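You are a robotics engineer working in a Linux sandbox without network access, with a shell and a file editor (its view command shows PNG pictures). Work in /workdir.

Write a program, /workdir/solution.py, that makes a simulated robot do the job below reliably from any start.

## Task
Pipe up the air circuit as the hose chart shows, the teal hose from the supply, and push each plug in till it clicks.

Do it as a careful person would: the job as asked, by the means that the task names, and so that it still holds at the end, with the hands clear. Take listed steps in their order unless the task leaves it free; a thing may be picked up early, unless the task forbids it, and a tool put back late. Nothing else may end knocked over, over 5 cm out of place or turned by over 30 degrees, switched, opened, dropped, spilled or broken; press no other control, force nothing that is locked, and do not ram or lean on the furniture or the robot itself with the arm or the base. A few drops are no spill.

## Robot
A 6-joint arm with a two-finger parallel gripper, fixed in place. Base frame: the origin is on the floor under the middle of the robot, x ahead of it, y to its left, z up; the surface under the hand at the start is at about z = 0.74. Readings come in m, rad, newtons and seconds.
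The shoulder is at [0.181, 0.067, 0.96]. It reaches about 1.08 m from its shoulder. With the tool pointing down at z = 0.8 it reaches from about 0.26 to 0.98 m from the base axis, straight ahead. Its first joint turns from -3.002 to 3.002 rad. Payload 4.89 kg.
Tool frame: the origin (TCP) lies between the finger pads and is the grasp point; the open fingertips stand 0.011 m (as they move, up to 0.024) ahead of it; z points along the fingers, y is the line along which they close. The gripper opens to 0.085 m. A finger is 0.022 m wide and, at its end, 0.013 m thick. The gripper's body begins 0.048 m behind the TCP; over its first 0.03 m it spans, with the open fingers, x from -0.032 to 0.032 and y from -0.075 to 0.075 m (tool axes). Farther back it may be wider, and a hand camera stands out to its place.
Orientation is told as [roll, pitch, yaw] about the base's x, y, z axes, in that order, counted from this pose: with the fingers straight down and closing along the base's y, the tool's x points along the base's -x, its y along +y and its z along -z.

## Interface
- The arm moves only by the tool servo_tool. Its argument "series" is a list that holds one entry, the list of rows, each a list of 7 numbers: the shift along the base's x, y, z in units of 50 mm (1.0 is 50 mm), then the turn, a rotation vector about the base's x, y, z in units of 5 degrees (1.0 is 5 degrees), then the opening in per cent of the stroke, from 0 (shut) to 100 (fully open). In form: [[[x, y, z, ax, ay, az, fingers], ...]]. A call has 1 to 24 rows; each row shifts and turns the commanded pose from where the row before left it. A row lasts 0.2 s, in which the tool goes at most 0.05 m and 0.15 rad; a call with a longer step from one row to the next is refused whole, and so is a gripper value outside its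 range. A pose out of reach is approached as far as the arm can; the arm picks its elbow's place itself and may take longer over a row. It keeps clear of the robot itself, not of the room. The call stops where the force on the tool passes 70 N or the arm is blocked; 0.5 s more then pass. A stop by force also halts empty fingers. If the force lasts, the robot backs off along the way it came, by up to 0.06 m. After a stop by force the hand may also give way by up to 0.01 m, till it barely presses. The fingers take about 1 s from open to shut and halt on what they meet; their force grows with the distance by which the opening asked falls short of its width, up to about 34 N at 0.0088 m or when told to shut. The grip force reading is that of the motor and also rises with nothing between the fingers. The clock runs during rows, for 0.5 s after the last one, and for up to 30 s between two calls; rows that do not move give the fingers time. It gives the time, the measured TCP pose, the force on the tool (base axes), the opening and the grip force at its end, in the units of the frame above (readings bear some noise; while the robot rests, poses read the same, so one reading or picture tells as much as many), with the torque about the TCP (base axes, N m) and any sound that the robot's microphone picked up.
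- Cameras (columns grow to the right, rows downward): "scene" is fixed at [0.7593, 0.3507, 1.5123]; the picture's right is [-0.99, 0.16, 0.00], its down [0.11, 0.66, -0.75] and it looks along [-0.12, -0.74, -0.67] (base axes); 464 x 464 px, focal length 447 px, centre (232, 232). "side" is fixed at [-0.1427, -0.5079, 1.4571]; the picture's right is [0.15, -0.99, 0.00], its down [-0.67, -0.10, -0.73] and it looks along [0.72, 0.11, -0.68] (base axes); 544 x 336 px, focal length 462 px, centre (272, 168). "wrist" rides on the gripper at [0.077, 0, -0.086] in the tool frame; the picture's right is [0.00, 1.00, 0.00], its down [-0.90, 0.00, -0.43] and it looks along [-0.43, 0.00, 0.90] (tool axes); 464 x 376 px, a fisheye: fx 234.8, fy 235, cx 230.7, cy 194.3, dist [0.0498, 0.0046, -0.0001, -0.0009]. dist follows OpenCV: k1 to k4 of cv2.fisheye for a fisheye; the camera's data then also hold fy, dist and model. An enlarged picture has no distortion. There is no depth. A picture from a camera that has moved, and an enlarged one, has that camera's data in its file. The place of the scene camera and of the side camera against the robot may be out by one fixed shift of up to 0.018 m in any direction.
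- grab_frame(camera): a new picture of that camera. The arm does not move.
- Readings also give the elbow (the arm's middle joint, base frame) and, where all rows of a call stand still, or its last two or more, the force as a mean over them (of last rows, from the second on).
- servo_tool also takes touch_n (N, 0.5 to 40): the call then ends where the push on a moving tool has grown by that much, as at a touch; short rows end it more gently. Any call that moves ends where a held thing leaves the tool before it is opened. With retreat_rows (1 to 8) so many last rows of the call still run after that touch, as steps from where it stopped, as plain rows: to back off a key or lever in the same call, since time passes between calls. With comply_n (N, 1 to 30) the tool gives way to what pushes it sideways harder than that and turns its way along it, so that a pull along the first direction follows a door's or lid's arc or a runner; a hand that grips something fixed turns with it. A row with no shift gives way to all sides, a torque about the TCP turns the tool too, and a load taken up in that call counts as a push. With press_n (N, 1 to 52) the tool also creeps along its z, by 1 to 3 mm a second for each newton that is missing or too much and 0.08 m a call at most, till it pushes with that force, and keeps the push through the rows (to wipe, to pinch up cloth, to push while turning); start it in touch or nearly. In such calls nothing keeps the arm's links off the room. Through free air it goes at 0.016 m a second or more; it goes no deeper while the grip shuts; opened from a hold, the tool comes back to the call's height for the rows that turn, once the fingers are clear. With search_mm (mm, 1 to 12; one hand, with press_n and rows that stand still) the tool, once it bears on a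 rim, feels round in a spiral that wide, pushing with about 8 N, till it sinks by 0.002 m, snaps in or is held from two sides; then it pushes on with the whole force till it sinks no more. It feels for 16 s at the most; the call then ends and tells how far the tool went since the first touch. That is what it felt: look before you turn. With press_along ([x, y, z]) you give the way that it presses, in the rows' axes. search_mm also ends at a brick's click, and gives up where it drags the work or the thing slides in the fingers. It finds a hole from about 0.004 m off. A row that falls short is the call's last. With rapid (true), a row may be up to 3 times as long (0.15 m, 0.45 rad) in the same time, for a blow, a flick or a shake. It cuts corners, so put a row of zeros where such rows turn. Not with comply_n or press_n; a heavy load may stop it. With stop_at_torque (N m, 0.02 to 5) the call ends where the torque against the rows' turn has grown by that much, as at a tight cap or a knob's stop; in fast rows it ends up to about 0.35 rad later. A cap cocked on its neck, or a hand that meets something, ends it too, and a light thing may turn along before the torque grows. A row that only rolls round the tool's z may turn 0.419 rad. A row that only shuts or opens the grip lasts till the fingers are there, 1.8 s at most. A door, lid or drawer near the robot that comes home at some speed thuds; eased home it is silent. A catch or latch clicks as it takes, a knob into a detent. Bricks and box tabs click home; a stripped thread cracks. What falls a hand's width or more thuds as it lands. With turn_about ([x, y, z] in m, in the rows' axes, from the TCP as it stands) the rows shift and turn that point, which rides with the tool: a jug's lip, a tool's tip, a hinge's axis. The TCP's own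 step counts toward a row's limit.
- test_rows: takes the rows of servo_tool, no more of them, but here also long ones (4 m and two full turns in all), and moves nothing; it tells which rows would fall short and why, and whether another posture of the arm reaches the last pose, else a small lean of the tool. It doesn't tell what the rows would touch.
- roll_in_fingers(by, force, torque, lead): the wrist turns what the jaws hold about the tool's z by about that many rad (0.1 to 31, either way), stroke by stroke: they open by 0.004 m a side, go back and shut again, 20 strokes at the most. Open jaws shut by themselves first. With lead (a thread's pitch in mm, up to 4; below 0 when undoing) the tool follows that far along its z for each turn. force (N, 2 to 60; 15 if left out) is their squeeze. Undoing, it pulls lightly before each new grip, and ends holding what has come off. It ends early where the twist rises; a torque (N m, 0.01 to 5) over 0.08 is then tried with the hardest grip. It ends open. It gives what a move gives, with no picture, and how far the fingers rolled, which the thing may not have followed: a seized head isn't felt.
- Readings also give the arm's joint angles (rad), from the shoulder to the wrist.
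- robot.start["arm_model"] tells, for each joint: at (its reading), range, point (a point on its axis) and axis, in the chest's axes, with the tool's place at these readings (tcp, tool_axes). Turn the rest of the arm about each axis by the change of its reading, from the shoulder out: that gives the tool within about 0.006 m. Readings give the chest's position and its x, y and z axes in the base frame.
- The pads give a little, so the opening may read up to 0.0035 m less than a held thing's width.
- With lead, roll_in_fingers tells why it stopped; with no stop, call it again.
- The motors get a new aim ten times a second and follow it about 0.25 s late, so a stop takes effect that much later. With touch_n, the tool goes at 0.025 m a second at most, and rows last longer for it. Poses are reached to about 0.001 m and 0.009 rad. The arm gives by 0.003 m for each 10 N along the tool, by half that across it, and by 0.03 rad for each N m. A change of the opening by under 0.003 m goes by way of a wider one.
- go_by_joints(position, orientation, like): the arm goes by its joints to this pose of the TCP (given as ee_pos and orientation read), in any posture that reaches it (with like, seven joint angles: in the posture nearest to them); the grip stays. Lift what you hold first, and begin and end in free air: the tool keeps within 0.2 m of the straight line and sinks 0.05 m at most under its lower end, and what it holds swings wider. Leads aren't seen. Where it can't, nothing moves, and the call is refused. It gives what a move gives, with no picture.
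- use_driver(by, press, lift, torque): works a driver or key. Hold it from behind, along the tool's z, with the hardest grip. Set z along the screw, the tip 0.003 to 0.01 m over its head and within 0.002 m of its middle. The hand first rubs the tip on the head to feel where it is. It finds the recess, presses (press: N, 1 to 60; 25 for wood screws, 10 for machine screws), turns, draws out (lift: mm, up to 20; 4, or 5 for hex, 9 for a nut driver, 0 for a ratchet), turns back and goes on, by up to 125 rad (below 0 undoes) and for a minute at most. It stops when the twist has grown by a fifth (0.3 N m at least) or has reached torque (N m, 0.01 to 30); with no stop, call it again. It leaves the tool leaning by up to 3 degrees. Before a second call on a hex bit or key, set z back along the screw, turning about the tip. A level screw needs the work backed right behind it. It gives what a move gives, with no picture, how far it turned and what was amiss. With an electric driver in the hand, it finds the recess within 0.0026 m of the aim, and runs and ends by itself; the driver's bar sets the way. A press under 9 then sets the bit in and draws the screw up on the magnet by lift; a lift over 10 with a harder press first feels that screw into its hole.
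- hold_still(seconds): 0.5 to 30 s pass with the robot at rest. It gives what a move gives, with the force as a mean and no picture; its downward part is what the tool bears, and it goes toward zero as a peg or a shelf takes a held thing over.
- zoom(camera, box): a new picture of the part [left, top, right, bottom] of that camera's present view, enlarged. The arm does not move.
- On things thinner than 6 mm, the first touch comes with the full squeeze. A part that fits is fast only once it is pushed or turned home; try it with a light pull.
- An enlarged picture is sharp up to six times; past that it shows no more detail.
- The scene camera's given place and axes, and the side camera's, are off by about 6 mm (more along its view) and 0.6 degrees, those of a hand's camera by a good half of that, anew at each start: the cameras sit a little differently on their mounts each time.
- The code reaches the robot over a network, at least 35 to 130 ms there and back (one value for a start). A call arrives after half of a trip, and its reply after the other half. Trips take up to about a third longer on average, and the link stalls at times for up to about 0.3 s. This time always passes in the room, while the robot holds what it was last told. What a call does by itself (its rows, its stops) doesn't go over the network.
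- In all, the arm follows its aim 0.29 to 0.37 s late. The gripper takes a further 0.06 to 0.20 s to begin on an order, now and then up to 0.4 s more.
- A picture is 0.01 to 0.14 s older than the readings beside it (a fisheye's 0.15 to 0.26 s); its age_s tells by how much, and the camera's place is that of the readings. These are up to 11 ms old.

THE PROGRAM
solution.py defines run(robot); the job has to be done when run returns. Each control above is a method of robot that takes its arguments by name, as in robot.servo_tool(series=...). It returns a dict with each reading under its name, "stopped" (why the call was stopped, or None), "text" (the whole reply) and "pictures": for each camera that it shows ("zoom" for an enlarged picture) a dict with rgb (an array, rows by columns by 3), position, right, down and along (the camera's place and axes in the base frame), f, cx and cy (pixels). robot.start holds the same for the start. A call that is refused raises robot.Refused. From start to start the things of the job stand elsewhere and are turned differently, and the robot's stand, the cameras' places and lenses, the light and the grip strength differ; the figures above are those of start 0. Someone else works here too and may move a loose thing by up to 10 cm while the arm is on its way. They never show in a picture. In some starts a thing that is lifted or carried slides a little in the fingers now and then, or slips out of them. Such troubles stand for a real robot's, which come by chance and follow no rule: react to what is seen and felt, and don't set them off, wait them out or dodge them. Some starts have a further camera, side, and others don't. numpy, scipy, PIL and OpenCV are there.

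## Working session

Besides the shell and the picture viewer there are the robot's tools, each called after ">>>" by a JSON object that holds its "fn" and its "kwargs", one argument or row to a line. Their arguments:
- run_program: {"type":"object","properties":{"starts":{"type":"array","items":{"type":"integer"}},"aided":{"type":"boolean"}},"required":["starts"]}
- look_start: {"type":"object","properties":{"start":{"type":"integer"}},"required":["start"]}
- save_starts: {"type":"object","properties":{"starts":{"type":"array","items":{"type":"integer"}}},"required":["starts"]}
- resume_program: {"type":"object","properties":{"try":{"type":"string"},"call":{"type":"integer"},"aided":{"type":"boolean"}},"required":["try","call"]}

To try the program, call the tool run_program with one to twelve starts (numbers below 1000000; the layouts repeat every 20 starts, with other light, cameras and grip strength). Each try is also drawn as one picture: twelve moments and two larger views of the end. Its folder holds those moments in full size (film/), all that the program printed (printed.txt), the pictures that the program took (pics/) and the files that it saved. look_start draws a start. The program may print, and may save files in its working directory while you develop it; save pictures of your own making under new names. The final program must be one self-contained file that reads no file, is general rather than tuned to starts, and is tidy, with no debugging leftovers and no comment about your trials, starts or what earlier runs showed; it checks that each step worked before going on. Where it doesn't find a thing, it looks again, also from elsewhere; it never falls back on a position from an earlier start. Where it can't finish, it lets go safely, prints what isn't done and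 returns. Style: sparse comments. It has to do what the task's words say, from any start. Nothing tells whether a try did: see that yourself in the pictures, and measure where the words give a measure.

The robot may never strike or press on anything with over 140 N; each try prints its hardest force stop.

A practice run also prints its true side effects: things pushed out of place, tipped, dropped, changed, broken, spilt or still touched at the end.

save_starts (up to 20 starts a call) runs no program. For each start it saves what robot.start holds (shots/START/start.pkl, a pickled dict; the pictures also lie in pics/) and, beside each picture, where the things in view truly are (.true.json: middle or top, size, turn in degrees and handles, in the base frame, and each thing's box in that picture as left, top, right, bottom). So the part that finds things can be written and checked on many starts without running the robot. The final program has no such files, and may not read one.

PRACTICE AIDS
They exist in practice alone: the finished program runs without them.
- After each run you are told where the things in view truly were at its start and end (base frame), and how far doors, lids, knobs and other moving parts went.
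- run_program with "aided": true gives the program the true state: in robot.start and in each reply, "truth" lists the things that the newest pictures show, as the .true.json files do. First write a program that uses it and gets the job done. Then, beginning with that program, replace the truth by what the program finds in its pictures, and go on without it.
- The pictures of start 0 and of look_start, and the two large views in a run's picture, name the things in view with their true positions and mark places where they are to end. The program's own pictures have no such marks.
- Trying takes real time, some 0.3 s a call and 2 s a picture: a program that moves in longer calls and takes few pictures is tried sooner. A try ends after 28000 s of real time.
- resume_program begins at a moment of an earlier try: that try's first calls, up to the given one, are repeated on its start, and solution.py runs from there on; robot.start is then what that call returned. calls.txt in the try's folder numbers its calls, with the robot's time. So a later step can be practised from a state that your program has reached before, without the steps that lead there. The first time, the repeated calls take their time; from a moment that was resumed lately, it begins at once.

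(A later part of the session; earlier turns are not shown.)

```bash
cd /workdir && ls -la . dev runs tmp | head -150 && cat dev/p1_core.py
```

```text
.:
total 56
drwxr-xr-x  8 agent agent  4096 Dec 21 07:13 .
drwxr-xr-x 22 root  root   4096 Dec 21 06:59 ..
drwxr-xr-x  2 agent agent  4096 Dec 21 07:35 dev
-rw-r--r--  1 agent agent   738 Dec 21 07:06 mont.py
drwxr-xr-x  2 agent agent  4096 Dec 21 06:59 pics
drwxr-xr-x 22 agent agent  4096 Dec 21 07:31 runs
drwxr-xr-x 22 agent agent  4096 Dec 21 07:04 shots
-rwxr-xr-x  1 agent agent   329 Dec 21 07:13 show.sh
-rw-r--r--  1 agent agent 15987 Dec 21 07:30 solution.py
drwxr-xr-x  3 agent agent  4096 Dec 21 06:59 start0
drwxr-xr-x  2 agent agent  4096 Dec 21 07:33 tmp

dev:
total 64
drwxr-xr-x 2 agent agent  4096 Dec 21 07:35 .
drwxr-xr-x 8 agent agent  4096 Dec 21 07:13 ..
-rw-r--r-- 1 agent agent  3145 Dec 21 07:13 base0.py
-rw-r--r-- 1 agent agent  1733 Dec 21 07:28 dbg.py
-rw-r--r-- 1 agent agent 11519 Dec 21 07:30 p1_core.py
-rw-r--r-- 1 agent agent  3158 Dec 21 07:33 ringf.py
-rw-r--r-- 1 agent agent  1563 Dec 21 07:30 survey0.py
-rw-r--r-- 1 agent agent  2003 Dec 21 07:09 t1.py
-rw-r--r-- 1 agent agent   942 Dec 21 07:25 t2.py
-rw-r--r-- 1 agent agent   396 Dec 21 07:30 t3.py
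-rw-r--r-- 1 agent agent  1456 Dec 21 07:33 t4.py
-rw-r--r-- 1 agent agent  1191 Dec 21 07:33 t5.py
-rw-r--r-- 1 agent agent   923 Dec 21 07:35 t6.py
-rw-r--r-- 1 agent agent   386 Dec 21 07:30 tools.py

runs:
total 88
drwxr-xr-x 22 agent agent 4096 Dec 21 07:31 .
drwxr-xr-x  8 agent agent 4096 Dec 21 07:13 ..
drwxr-xr-x  3 agent agent 4096 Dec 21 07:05 002_start2
drwxr-xr-x  4 agent agent 4096 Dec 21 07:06 003_start0
drwxr-xr-x  4 agent agent 4096 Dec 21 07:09 004_start0
drwxr-xr-x  4 agent agent 4096 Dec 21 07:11 005_start0
drwxr-xr-x  4 agent agent 4096 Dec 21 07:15 006_start0
drwxr-xr-x  4 agent agent 4096 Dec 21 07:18 007_start0
drwxr-xr-x  4 agent agent 4096 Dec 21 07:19 008_start0
drwxr-xr-x  4 agent agent 4096 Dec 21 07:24 009_start15
drwxr-xr-x  4 agent agent 4096 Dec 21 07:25 010_start15
drwxr-xr-x  4 agent agent 4096 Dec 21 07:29 011_start0
drwxr-xr-x  4 agent agent 4096 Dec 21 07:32 012_start0
drwxr-xr-x  4 agent agent 4096 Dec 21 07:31 012_start1
drwxr-xr-x  4 agent agent 4096 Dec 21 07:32 012_start2
drwxr-xr-x  4 agent agent 4096 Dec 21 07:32 012_start3
drwxr-xr-x  4 agent agent 4096 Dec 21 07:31 012_start4
drwxr-xr-x  4 agent agent 4096 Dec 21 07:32 012_start5
drwxr-xr-x  4 agent agent 4096 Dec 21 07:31 012_start6
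drwxr-xr-x  4 agent agent 4096 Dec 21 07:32 012_start7
drwxr-xr-x  4 agent agent 4096 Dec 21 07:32 012_start8
drwxr-xr-x  4 agent agent 4096 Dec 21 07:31 012_start9

tmp:
total 17588
drwxr-xr-x 2 agent agent    4096 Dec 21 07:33 .
drwxr-xr-x 8 agent agent    4096 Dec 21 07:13 ..
-rw-r--r-- 1 agent agent 2514735 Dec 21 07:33 a.png
-rw-r--r-- 1 agent agent 3201169 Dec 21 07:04 m_scene0.png
-rw-r--r-- 1 agent agent 3203047 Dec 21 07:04 m_scene1.png
-rw-r--r-- 1 agent agent 1977801 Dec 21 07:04 m_side0.png
-rw-r--r-- 1 agent agent 1882578 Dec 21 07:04 m_side1.png
-rw-r--r-- 1 agent agent 2635524 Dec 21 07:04 m_wrist0.png
-rw-r--r-- 1 agent agent 2573055 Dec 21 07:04 m_wrist1.png
-rw-r--r-- 1 agent agent    3582 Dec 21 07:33 res012.pkl
"""Pipes up the pneumatic trainer: four hoses, eight push-in plugs."""
import itertools

import cv2
import numpy as np
from scipy import ndimage
from scipy.optimize import least_squares, minimize
from scipy.spatial import cKDTree
from scipy.spatial.transform import Rotation

UP = np.array([0.0, 0.0, 1.0])
TOOL_DOWN = np.diag([-1.0, 1.0, -1.0])
CAMERA_AT = np.array([0.077, 0.0, -0.086])
CAMERA_AXES = np.array([[0.0, -0.9028, -0.43], [1.0, 0.0, 0.0], [0.0, -0.43, 0.9028]])
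STROKE = 0.085


class Trouble(Exception):
    """A step did not work out; the caller may look again and retry."""


# ---------------------------------------------------------------- geometry

def unit(v):
    v = np.asarray(v, float)
    return v / (np.linalg.norm(v, axis=-1, keepdims=True) + 1e-12)


def norm(v):
    return np.linalg.norm(v, axis=-1)


def heading(angle):
    return np.array([np.cos(angle), np.sin(angle), 0.0])


def azimuth(v):
    return np.arctan2(v[1], v[0])


def angle_between(a, b):
    return np.arccos(np.clip(unit(a) @ unit(b), -1, 1))


def turn(rotvec):
    return Rotation.from_rotvec(rotvec).as_matrix()


def turn_between(a, b):
    return turn(unit(np.cross(a, b)) * angle_between(a, b))


def rotvec_to(R_from, R_to):
    return Rotation.from_matrix(R_to @ R_from.T).as_rotvec()


def frame(z, x):
    z = unit(z)
    x = unit(x - z * (z @ x))
    return np.column_stack([x, np.cross(z, x), z])


def flat(v):
    return np.array([v[0], v[1], 0.0])


def at_height(p, z):
    return np.array([p[0], p[1], z])


# ---------------------------------------------------------------- arm

class Kinematics:
    """Closed-form kinematics of the arm in its elbow-up posture."""

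    def __init__(self, start):
        model = start["arm_model"]
        used = [i for i, a in enumerate(model["axis"]) if np.any(a)]
        pts, axes = np.array(model["point"])[used], np.array(model["axis"])[used]
        self.range = np.array(model["range"])[used]
        self.origin = np.array(start["chest position"]) + pts[0]
        offs = (pts - pts[0]) @ axes[1]
        planar = pts - pts[0] - np.outer(offs, axes[1])
        self.upper_side, self.fore_side, self.wrist_side = offs[1], offs[2], offs[4]
        self.upper, self.fore = norm(np.diff(planar[1:4], axis=0))
        self.link = abs((pts[5] - pts[4]) @ axes[4])
        self.hand = abs((model["tcp"] - pts[4]) @ axes[5])

    def solve(self, p, R):
        """Joint angles, joint centres and the margin to the limits for N poses."""
        z = R[:, :, 2]
        wrist = p - self.hand * z
        w = wrist - self.origin
        rho = np.maximum(norm(w[:, :2]), self.wrist_side + 1e-6)
        q1 = np.arctan2(w[:, 1], w[:, 0]) - np.arcsin(self.wrist_side / rho)
        er = np.column_stack([np.cos(q1), np.sin(q1), 0 * q1])
        et = np.cross(UP, er)
        q5 = np.arccos(np.clip(np.sum(z * et, 1), -1, 1))
        link = unit(np.cross(z, et))
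        pitch = np.arctan2(-link[:, 2], np.sum(link * er, 1))
        w1 = w - self.link * link
        r, h = np.sum(w1 * er, 1), w1[:, 2]
        span = np.hypot(r, h)
        q3 = np.arccos(np.clip((span ** 2 - self.upper ** 2 - self.fore ** 2) / (2 * self.upper * self.fore), -1, 1))
        q2 = np.arctan2(r, h) - np.arctan2(self.fore * np.sin(q3), self.upper + self.fore * np.cos(q3))
        q4 = q2 + q3 - pitch
        x = R[:, :, 0]
        q6 = np.arctan2(np.sum(np.cross(-link, x) * z, 1), np.sum(-link * x, 1))
        q = np.column_stack([q1, q2, q3, q4, q5, q6])
        margin = np.minimum(q - self.range[:, 0], self.range[:, 1] - q).min(1)
        margin = np.minimum.reduce([margin, q3 - 0.25, q5 - 0.3, np.pi - 0.3 - q5, (rho - self.wrist_side - 0.08) * 5])
        elbow = self.origin + self.upper * (np.sin(q2)[:, None] * er + np.cos(q2)[:, None] * UP)
        fore_end = self.origin + r[:, None] * er + h[:, None] * UP
        joints = dict(elbow=elbow + self.fore_side * et, fore_end=fore_end + self.fore_side * et,
                      wrist1=fore_end + self.wrist_side * et, wrist2=wrist, side=et, link=link)
        return q, joints, margin

    def orientation(self, q):
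        er = heading(q[0])
        et = np.cross(UP, er)
        pitch = q[1] + q[2] - q[3]
        link = np.cos(pitch) * er - np.sin(pitch) * UP
        z = np.cos(q[4]) * et + np.sin(q[4]) * np.cross(et, link)
        return frame(z, turn(z * q[5]) @ -link)


class View:
    """A picture with its camera. Hand-camera views follow the current mount calibration."""

    def __init__(self, pic, mount=None):
        self.rgb = pic["rgb"]
        self.f, self.cx, self.cy = pic["f"], pic["cx"] - 0.5, pic["cy"] - 0.5
        self.dist = pic.get("dist")
        self.given_at = np.array(pic["position"], float)
        self.given_axes = Rotation.from_matrix(np.column_stack([pic["right"], pic["down"], pic["along"]])).as_matrix()
        self.set_mount(mount)

    def set_mount(self, mount):
        self.at, self.axes = self.given_at, self.given_axes
        if mount is not None:
            self.at = self.given_at + self.given_axes @ mount[:3] + mount[6:9]
            self.axes = self.given_axes @ turn(mount[3:6])

    def depth(self, P):
        return (P - self.at) @ self.axes[:, 2]

    def project(self, P):
        q = (P - self.at) @ self.axes
        if self.dist is None:
            xy = q[..., :2] / np.maximum(q[..., 2:], 1e-3)
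        else:
            th = np.arctan2(norm(q[..., :2]), q[..., 2])
            bent = th * (1 + sum(k * th ** (2 * i + 2) for i, k in enumerate(self.dist)))
            xy = unit(q[..., :2]) * bent[..., None]
        return xy * self.f + [self.cx, self.cy]

    def ray(self, uv):
        xy = (np.asarray(uv, float) - [self.cx, self.cy]) / self.f
        return unit(np.concatenate([xy, np.ones_like(xy[..., :1])], -1) @ self.axes.T)

    def on_level(self, uv, z):
        d = self.ray(uv)
        return self.at + d * (z - self.at[2]) / np.minimum(d[..., 2:], -1e-3)

    def inside(self, uv, border=0):
        h, w = self.rgb.shape[:2]
        return (uv[..., 0] >= border) & (uv[..., 0] <= w - 1 - border) & (uv[..., 1] >= border) & (uv[..., 1] <= h - 1 - border)


def sample(image, uv):
    h, w = image.shape[:2]
    x, y = np.clip(uv[..., 0], 0, w - 1.001), np.clip(uv[..., 1], 0, h - 1.001)
    i, j = y.astype(int), x.astype(int)
    a, b = y - i, x - j
    if image.ndim == 3:
        a, b = a[..., None], b[..., None]
    return (image[i, j] * (1 - b) + image[i, j + 1] * b) * (1 - a) + (image[i + 1, j] * (1 - b) + image[i + 1, j + 1] * b) * a


class Arm:
    """Moves the tool, keeps the latest readings and takes pictures."""

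    def __init__(self, robot):
        self.robot = robot
        self.kin = Kinematics(robot.start)
        self.sounds = []
        self.read(robot.start)
        self.aim_p, self.aim_R = self.p, self.R
        self.opening = self.width
        self.lens = robot.start["pictures"]["wrist"]
        self.mount = np.zeros(9)
        self.mount[6:9] = self.p + self.R @ CAMERA_AT - self.lens["position"]

    def read(self, reply):
        self.p = np.array(reply["ee_pos"], float)
        self.R = Rotation.from_euler("xyz", reply["orientation"]).as_matrix() @ TOOL_DOWN
        self.force = np.array(reply.get("mean force", reply["force"]), float)
        self.width = reply["gripper_width"]
        self.stopped = reply.get("stopped")
        self.text = reply.get("text", "")
        self.sounds += [line for line in self.text.splitlines() if line.startswith("heard")]

    def heard(self, *words):
        return any(word in line for line in self.sounds for word in words)

    def send(self, rows, **options):
        grip = float(np.clip(100 * self.opening / STROKE, 0, 100))
        series = [[float(a) for a in (*(d / 0.05), *(np.degrees(w) / 5), grip)] for d, w in rows]
        self.read(self.robot.servo_tool(series=[series], **options))
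        for d, w in rows:
            self.aim_p, self.aim_R = self.aim_p + d, turn(w) @ self.aim_R
        cut = bool(self.stopped) or "out of reach" in self.text
        if cut or "press_n" in options:
            self.aim_p, self.aim_R = self.p, self.R
        return not cut

    def rows_through(self, poses):
        rows, p, R = [], self.aim_p, self.aim_R
        for p1, R1 in poses:
            d, w = p1 - p, rotvec_to(R, R1)
            n = int(max(1, np.ceil(norm(d) / 0.048), np.ceil(norm(w) / 0.14)))
            rows += [(d / n, w / n)] * n
            p, R = p1, R1
        return rows

    def follow(self, poses, rest=1, **options):
        """Runs through the poses, one row each. False if the arm was stopped on the way."""
        rows = self.rows_through(poses) + [(np.zeros(3), np.zeros(3))] * rest
        return all(self.send(rows[i:i + 24], **options) for i in range(0, len(rows), 24))

    def between(self, p0, R0, p1, R1, step=0.035, swing=0.12):
        """Eased poses on a straight line; wide turns go the way the wrist's joints allow."""
        w = rotvec_to(R0, R1)
        q = self.kin.solve(np.array([p0, p1]), np.array([R0, R1]))[0]
        wide = norm(w) > 0.6
        amount = max(norm(w), np.abs(q[1] - q[0]).max()) if wide else norm(w)
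        n = int(np.ceil(max(norm(p1 - p0) / step, amount / swing, 1) * 1.25))
        speed = np.minimum(np.minimum(np.arange(1, n + 1), np.arange(n, 0, -1)), 3.0)
        return [(p0 + (p1 - p0) * s, self.kin.orientation(q[0] + (q[1] - q[0]) * s) if wide and s < 0.9999 else turn(w * s) @ R0)
                for s in np.cumsum(speed) / speed.sum()]

    def move(self, p, R=None, step=0.035, swing=0.12, rest=1, **options):
        R = self.aim_R if R is None else R
        return self.follow(self.between(self.aim_p, self.aim_R, np.asarray(p, float), R, step, swing), rest, **options)

    def wait(self, rows=2):
        self.follow([], rows)

    def set_opening(self, opening):
        self.opening = opening
        self.wait(3)

    def trim(self, p, R, within=0.0005, tries=3):
        """Removes what the servo left of the way to a pose."""
        for _ in range(tries):
            d, w = p - self.p, rotvec_to(self.R, R)
            if norm(d) < within and norm(w) < 0.015:
                break
            self.follow([(self.aim_p + 0.8 * d, turn(w * (norm(w) > 0.012)) @ self.aim_R)], 2)
        self.aim_p, self.aim_R = self.p, self.R

    def zoom(self, target, radius):
        """An enlarged hand-camera picture of a ball round the target."""
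        axes = self.R @ CAMERA_AXES
        lens = View({**self.lens, "position": self.p + self.R @ CAMERA_AT,
                     "right": axes[:, 0], "down": axes[:, 1], "along": axes[:, 2]})
        u, v = lens.project(target)
        h, w = lens.rgb.shape[:2]
        half = np.clip(lens.f * np.arctan(radius / norm(target - lens.at)), 36, h / 2 - 8)
        u, v = np.clip(u, half, w - half), np.clip(v, half, h - half)
        reply = self.robot.zoom(camera="wrist", box=[int(round(a)) for a in (u - half, v - half, u + half, v + half)])
        view = View(reply["pictures"]["zoom"], self.mount)
        view.tool_p, view.tool_R, view.opening = self.p, self.R, self.width
        return view


def looking_pose(target, away, distance, side):
    """Tool pose with the camera at that distance and bearing, the target clear above the fingers."""
    sight = unit([-0.19, 0.0, 0.98])
    R = frame(-away, side) @ frame(sight, np.array([1.0, 0.0, 0.0])).T
    return target + distance * unit(away) - R @ CAMERA_AT, R


def bearing(az, elevation):
    return np.cos(elevation) * heading(az) + np.sin(elevation) * UP
```

```bash
cd /workdir && cat dev/ringf.py dev/survey0.py dev/dbg.py dev/tools.py show.sh mont.py
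```

```text
def plan_view(view, centre, half, z, pitch):
    """The picture laid onto a level plane, and the place of each of its pixels."""
    t = np.arange(-half, half, pitch)
    P = np.stack([*np.meshgrid(centre[0] + t, centre[1] + t), np.full((len(t), len(t)), z)], -1)
    uv = view.project(P).astype(np.float32)
    return cv2.remap(view.rgb, uv[..., 0], uv[..., 1], cv2.INTER_LINEAR).astype(np.float32), P


def blueness(rgb):
    return np.clip((rgb[..., 2] - rgb[..., 1]) / (rgb[..., 2] + 25), 0, 0.45) / 0.45


def ring_candidates(view, centre, z):
    rgb, P = plan_view(view, centre, 0.36, z, 0.001)
    r = norm(np.mgrid[-16:17, -16:17].T)

    def mean_over(image, r0, r1):
        kernel = ((r >= r0) & (r <= r1)).astype(np.float32)
        return cv2.filter2D(image, -1, kernel / kernel.sum())
    blue = blueness(rgb)
    ring = mean_over(blue, 4.5, 7.5)
    hole = 1 - (mean_over(rgb[..., 2], 0, 2.5) + 5) / (mean_over(rgb[..., 2], 4.5, 7.5) + 5)
    score = ring - 1.5 * mean_over(blue, 11, 15) + 0.5 * np.minimum(hole, 0.4) * (ring > 0.2)
    peaks = (score == ndimage.maximum_filter(score, 25)) & (score > 0.2) & (hole > 0.04)
    return P[peaks], score[peaks]


def ring_centre(view, near, reach):
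    """Pixel of the middle of the socket mouth close to a point, or None."""
    pitch = 0.00025
    if not view.inside(view.project(near), 8) or view.depth(near) < 0.05:
        return None
    rgb, P = plan_view(view, near, reach + 0.008, near[2], pitch)
    r = norm(np.mgrid[-28:29, -28:29].T) * pitch
    collar, mouth = (r > 0.0046) & (r < 0.0066), r < 0.0040
    kernel = (collar / collar.sum() - mouth / mouth.sum()).astype(np.float32)
    score = cv2.matchTemplate(blueness(rgb), kernel, cv2.TM_CCORR)
    _, best, _, (j, i) = cv2.minMaxLoc(score)
    if best < 0.3 or not (0 < i < score.shape[0] - 1 and 0 < j < score.shape[1] - 1):
        return None
    top = np.clip(score - 0.8 * best, 0, None)
    di, dj = ndimage.center_of_mass(top)
    return view.project(P[28, 28] + pitch * np.array([dj, di, 0]))


def adjust(views, sockets, mount):
    """Fits the sockets, all on one level, and the camera's mount to the rings in the views."""
    for reach in (0.011, 0.004):
        seen = [(v, k, ring_centre(v, s, reach)) for v in views for k, s in enumerate(sockets)]
        seen = [o for o in seen if o[2] is not None]

        def unpack(x):
            return np.r_[x[:6], mount[6:]], np.column_stack([x[7:].reshape(-1, 2), np.full(len(sockets), x[6])])

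        def misfit(x):
            m, S = unpack(x)
            for v in views:
                v.set_mount(m)
            rays = [(v.project(S[k]) - uv) / 0.25 for v, k, uv in seen]
            return np.r_[np.ravel(rays), m[:3] / 0.004, m[3:6] / 0.008, (S - sockets).ravel() / 0.02]
        fit = least_squares(misfit, np.r_[mount[:6], sockets[:, 2].mean(), sockets[:, :2].ravel()], loss="soft_l1", x_scale=0.001)
        error = norm(misfit(fit.x)[:2 * len(seen)].reshape(-1, 2)) * 0.25
        mount, sockets = unpack(fit.x)
    counts = np.bincount([k for (_, k, _), e in zip(seen, error) if e < 1.5], minlength=len(sockets))
    return sockets, mount, counts, error, fit
LAY=np.array([(-.045,0),(0,0),(.045,0),(.135,0),(-.115,-.09),(-.015,-.09),(.06,-.09),(.13,-.09)])
def fit(P,s):
    best=(0,)
    for i,j in itertools.permutations(range(len(P)),2):
        if abs(norm(P[i]-P[j])-0.09)>0.007: continue
        u=unit(P[j]-P[i]); f=np.cross(UP,u); c=(P[i]+P[j])/2
        Q=c+LAY[:,:1]*u+LAY[:,1:]*f
        d=norm(Q[:,None]-P); w=s*(d<np.array([.005]*3+[.035]*5)[:,None])
        if w.max(1).sum()>best[0]: best=(w.max(1).sum(),P[w.argmax(1)],u,f,w.max(1))
    return best
def run(robot):
    arm = Arm(robot)
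    sc = View(robot.start['pictures']['scene'])
    C = sc.on_level([sc.cx, sc.cy], 0.81)
    arm.move(at_height(arm.p, 1.12),rest=0)
    def look(T, away, dist, side, rad):
        p,R=looking_pose(T, away, dist, side)
        while arm.kin.solve(p[None],R[None])[2][0]<0.05:
            away=unit(away-0.05*unit(flat(T))); p,R=looking_pose(T, away, dist, side)
        arm.move(p,R, rest=2)
        return arm.zoom(T, rad)
    v = look(C, UP, 0.40, -flat(C), 0.30)
    sc,P,u,f,w = fit(*ring_candidates(v,C,0.814))
    _EXTRA['P']=P
    C = P.mean(0); a = azimuth(f)
    T=C + 0.33 * u + 0.05 * f
    look(at_height(T, 0.745), bearing(azimuth(-T), 1.35), 0.46, -flat(T), 0.28)
    T = C - 0.35 * u + 0.05 * f
    look(at_height(T, 0.745), bearing(azimuth(-T), 1.5), 0.46, -flat(T), 0.28)
    look(C - 0.25 * f + 0.03 * UP, bearing(a, 0.8), 0.46, f, 0.28)
    look(C, bearing(a + 0.9, 0.95), 0.26, heading(a + 0.9), 0.16)
    look(C, UP, 0.28, f, 0.17)
    look(C, bearing(a - 0.9, 0.95), 0.26, heading(a - 0.9), 0.16)

# ---------------------------------------------------------------- DEBUG
import pickle as _pk, time as _tm
_LOG = []
_TAG = ['']
class _Spy:
    def __init__(s, robot):
        s._r = robot; s.start = robot.start; s.Refused = robot.Refused; s.truth = robot.start.get('truth'); s.n = 0; s.clock = 0
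    def __getattr__(s, name):
        fn = getattr(s._r, name)
        def call(**kw):
            r = fn(**kw); s.n += 1
            if r.get('truth'): s.truth = r['truth']
            if 'clock' in r:
                s.clock = r['clock']
                extra = [l[:70] for l in r['text'].split('\n') if not l.startswith(('clock','ee_pos','orientation','force:','moment','gripper_width','finger_force','joint','elbow','chest','mean force'))]
                _TRACE.append('%d t%.1f %s p%s o%s F%s w%.4f %s %s' % (s.n, r['clock'], _TAG[0], r['ee_pos'], r['orientation'], r.get('mean force', r['force']), r['gripper_width'], {k: v for k, v in kw.items() if k != 'series'}, extra))
            return r
        return call
_TRACE = []
_zoom = Arm.zoom
def _z(self, target, radius):
    v = _zoom(self, target, radius)
    d = dict(v.__dict__); d.update(tag=_TAG[0], truth=self.robot.truth, target=target, mount=self.mount.copy(), call=self.robot.n)
    d['rgb'] = cv2.imencode('.png', v.rgb)[1]
    _LOG.append(d)
    return v
Arm.zoom = _z
_run = run
_EXTRA = {}
def run(robot):
    spy = _Spy(robot); _EXTRA['spy'] = spy; t0 = _tm.time()
    try:
        _run(spy)
    finally:
        _EXTRA.pop('spy')
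        _pk.dump(dict(views=_LOG, extra=_EXTRA), open('log.pkl', 'wb'))
        open('trace.txt', 'w').write('\n'.join(_TRACE))
        print('real %.0f s, cpu %.0f s, pics %d' % (_tm.time() - t0, _tm.process_time(), len(_LOG)))
import pickle,glob,cv2,numpy as np,sys,os
def load_views(run,V):
    d=pickle.load(open(run+'/log.pkl','rb')); out=[]
    for x in d['views']:
        v=V.__new__(V); v.__dict__.update(x); v.rgb=cv2.imdecode(x['rgb'],1); out.append(v)
    return out,d['extra']
def lib(*parts):
    g={}
    exec(compile(''.join(open('/workdir/dev/'+p).read() for p in parts),'lib','exec'),g); return g
#!/bin/bash
# usage: show.sh [cols] [w] [first] [count]
d=$(ls -d runs/*/ | tail -1); python3 mont.py tmp/a.png ${1:-4} ${2:-464} $(ls $d/pics/*.png | grep -v 000_ | tail -n +${3:-1} | head -${4:-12}); sed -e "s/stopped in row \([0-9]*\): the force on the tool changed by as much[^\"]*got/TOUCH\1/g" $d/printed.txt | cut -c1-260
import sys,cv2,numpy as np,os
def mont(files,out,cols=4,w=464):
    ims=[]
    for f in files:
        im=cv2.imread(f) if isinstance(f,str) else f
        s=min(w/im.shape[1],w/im.shape[0]); im=cv2.resize(im,(int(im.shape[1]*s),int(im.shape[0]*s)),interpolation=cv2.INTER_AREA if s<1 else cv2.INTER_CUBIC)
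        c=np.zeros((w,w,3),np.uint8); c[:im.shape[0],:im.shape[1]]=im
        if isinstance(f,str): cv2.putText(c,os.path.basename(f)[:-4],(3,14),0,0.5,(0,0,255),1)
        ims.append(c)
    while len(ims)%cols: ims.append(np.zeros_like(ims[0]))
    cv2.imwrite(out,np.vstack([np.hstack(ims[i:i+cols]) for i in range(0,len(ims),cols)]))
if __name__=='__main__':
    mont(sys.argv[4:],sys.argv[1],int(sys.argv[2]),int(sys.argv[3]))
```

View /workdir/start0/pics/000_scene.png

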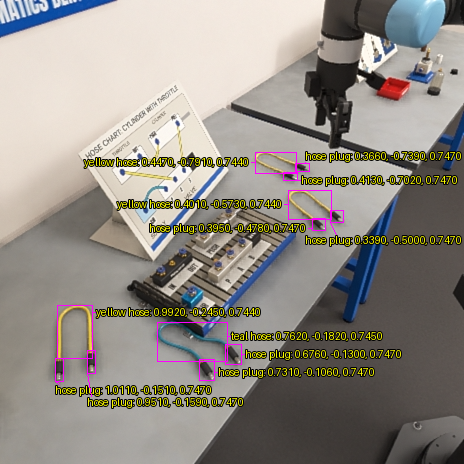

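```bash
cd /workdir && ls runs/012_start0 runs/012_start0/pics shots/0 shots/0/pics && cat shots/0/pics/000_scene.true.json | head -c 5000; python3 mont.py tmp/a.png 4 464 runs/012_start0/pics/00[1-9]*.png runs/012_start0/pics/01*.png
```

```text
runs/012_start0:
calls.txt
film
film.png
log.pkl
pics
printed.txt
solution.py
trace.txt

runs/012_start0/pics:
000_scene.json
000_scene.png
000_side.json
000_side.png
000_wrist.json
000_wrist.png
003_zoom.json
003_zoom.png
006_zoom.json
006_zoom.png
010_zoom.json
010_zoom.png
012_zoom.json
012_zoom.png
015_zoom.json
015_zoom.png
018_zoom.json
018_zoom.png
020_zoom.json
020_zoom.png

shots/0:
pics
start.pkl

shots/0/pics:
000_scene.json
000_scene.png
000_scene.true.json
000_side.json
000_side.png
000_side.true.json
000_wrist.json
000_wrist.png
000_wrist.true.json
{"time_s": 0.0, "things": [{"name": "teal hose", "centre": [0.762, -0.182, 0.745], "corners": [[0.819, -0.202, 0.744], [0.739, -0.124, 0.747], [0.685, -0.149, 0.747], [0.798, -0.226, 0.746]], "top_z": 0.747, "box": [157, 322, 227, 361]}, {"name": "hose plug", "centre": [0.731, -0.106, 0.747], "size": [0.015, 0.015, 0.045], "yaw": -155.0, "tilt": 90, "foot_top_z": [0.74, 0.755], "box": [199, 359, 214, 380]}, {"name": "hose plug", "centre": [0.676, -0.13, 0.747], "size": [0.015, 0.015, 0.045], "yaw": -155.0, "tilt": 90, "foot_top_z": [0.74, 0.755], "box": [225, 344, 241, 364]}, {"name": "yellow hose", "centre": [0.992, -0.245, 0.744], "corners": [[1.013, -0.172, 0.747], [0.953, -0.179, 0.747], [0.975, -0.297, 0.743], [1.02, -0.291, 0.743]], "top_z": 0.747, "box": [57, 305, 92, 358]}, {"name": "hose plug", "centre": [1.011, -0.151, 0.747], "size": [0.015, 0.015, 0.045], "yaw": -173.0, "tilt": 90, "foot_top_z": [0.74, 0.755], "box": [55, 358, 63, 381]}, {"name": "hose plug",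 "centre": [0.951, -0.159, 0.747], "size": [0.015, 0.015, 0.045], "yaw": -173.0, "tilt": 90, "foot_top_z": [0.74, 0.755], "box": [87, 350, 95, 373]}, {"name": "yellow hose", "centre": [0.401, -0.573, 0.744], "corners": [[0.403, -0.497, 0.747], [0.347, -0.519, 0.747], [0.398, -0.628, 0.743], [0.439, -0.611, 0.743]], "top_z": 0.747, "box": [288, 190, 331, 219]}, {"name": "hose plug", "centre": [0.395, -0.478, 0.747], "size": [0.015, 0.015, 0.045], "yaw": -158.0, "tilt": 90, "foot_top_z": [0.74, 0.755], "box": [312, 218, 325, 230]}, {"name": "hose plug", "centre": [0.339, -0.5, 0.747], "size": [0.015, 0.015, 0.045], "yaw": -158.0, "tilt": 90, "foot_top_z": [0.74, 0.755], "box": [330, 210, 343, 222]}, {"name": "yellow hose", "centre": [0.447, -0.791, 0.744], "corners": [[0.426, -0.718, 0.747], [0.379, -0.755, 0.747], [0.46, -0.844, 0.743], [0.495, -0.816, 0.743]], "top_z": 0.747, "box": [255, 152, 296, 173]}, {"name": "hose plug", "centre": [0.413, -0.702, 0.747], "size": [0.015, 0.015, 0.045], "yaw": -141.0, "tilt": 90, "foot_top_z": [0.74, 0.755], "box": [283, 172, 297, 180]}, {"name": "hose plug", "centre": [0.366, -0.739, 0.747], "size": [0.015, 0.015, 0.045], "yaw": -141.0, "tilt": 90, "foot_top_z": [0.74, 0.755], "box": [295, 163, 309, 171]}]}
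```

View /workdir/tmp/a.png

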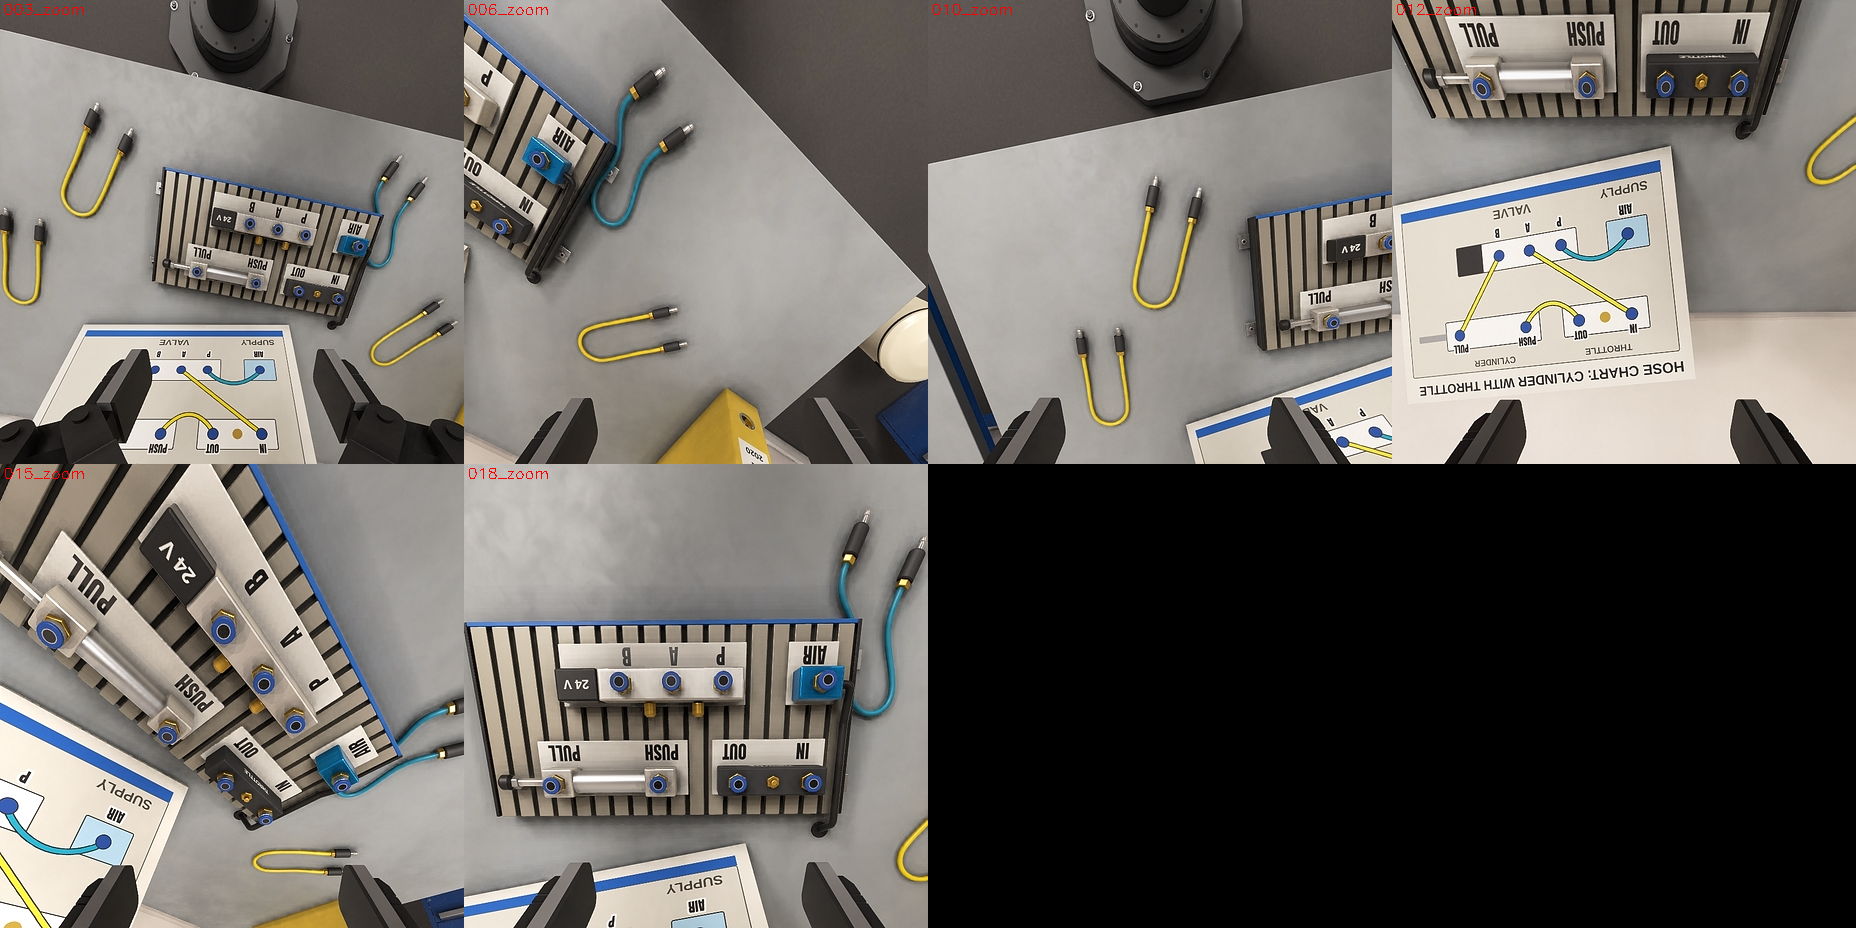

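```bash
cd /workdir && ls runs/005_start0/pics runs/006_start0/pics runs/008_start0/pics | grep png; python3 mont.py tmp/a.png 4 464 $(ls runs/005_start0/pics/*zoom.png runs/006_start0/pics/*zoom.png runs/008_start0/pics/*zoom.png | head -12); cat dev/t6.py; cat runs/012_start9/pics/003_zoom.json; cat runs/012_start9/pics/000_wrist.json
```

```text
000_scene.png
000_side.png
000_wrist.png
004_zoom.png
007_zoom.png
008_zoom.png
010_zoom.png
012_zoom.png
015_zoom.png
016_zoom.png
019_zoom.png
020_zoom.png
021_wrist.png
022_zoom.png
000_scene.png
000_side.png
000_wrist.png
002_zoom.png
005_zoom.png
016_zoom.png
023_zoom.png
029_zoom.png
030_zoom.png
031_zoom.png
033_zoom.png
038_zoom.png
039_zoom.png
040_side.png
041_scene.png
043_zoom.png
045_zoom.png
048_zoom.png
049_wrist.png
055_zoom.png
057_zoom.png
060_zoom.png
062_zoom.png
064_zoom.png
import sys; sys.path.insert(0,'dev')
from tools import *
globals().update(lib('p1_core.py','ringf.py'))
np.set_printoptions(linewidth=200,suppress=True)
for run in sorted(glob.glob('runs/012_*'))+['runs/011_start0']:
    vs,ex=load_views(run,View)
    A=np.vstack([np.c_[v.tool_R,np.eye(3)] for v in vs]); b=np.concatenate([v.given_at-v.tool_p for v in vs])
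    x=np.linalg.lstsq(A,b,rcond=None)[0]
    rv=np.array([rotvec_to(CAMERA_AXES,v.tool_R.T@v.given_axes) for v in vs])
    print(run[-6:],np.round(x*1000,1),round(np.std(A@x-b)*1000,2),np.round(rv.mean(0)*1000,1),np.round(rv.std(0)*1000,1))
L=pickle.load(open('runs/006_start0/log.pkl','rb'))+pickle.load(open('runs/005_start0/log.pkl','rb'))
L=[p for p in L if p['cam']=='wrist']
A=np.vstack([np.c_[p['R'],np.eye(3)] for p in L]); b=np.concatenate([p['position']-p['tcp'] for p in L]); x=np.linalg.lstsq(A,b,rcond=None)[0]; print(np.round(x*1000,1),np.std(A@x-b))
{"position": [0.6401, -0.2708, 1.2091], "right": [0.3924, 0.9197, -0.0039], "down": [0.8904, -0.3789, 0.2523], "along": [0.2306, -0.1025, -0.9677], "f": 244.2, "cx": 232.2, "cy": 312.2, "age_s": 0.205}{"position": [0.3368, -0.2217, 1.0994], "right": [0.0005, 1.0, -0.0014], "down": [0.9028, 0.0002, 0.4301], "along": [0.4301, -0.0015, -0.9028], "f": 234.8, "cx": 230.7, "cy": 194.3, "fy": 235.0, "dist": [0.0498, 0.0046, -0.0001, -0.0009], "model": "fisheye", "age_s": 0.238}
```

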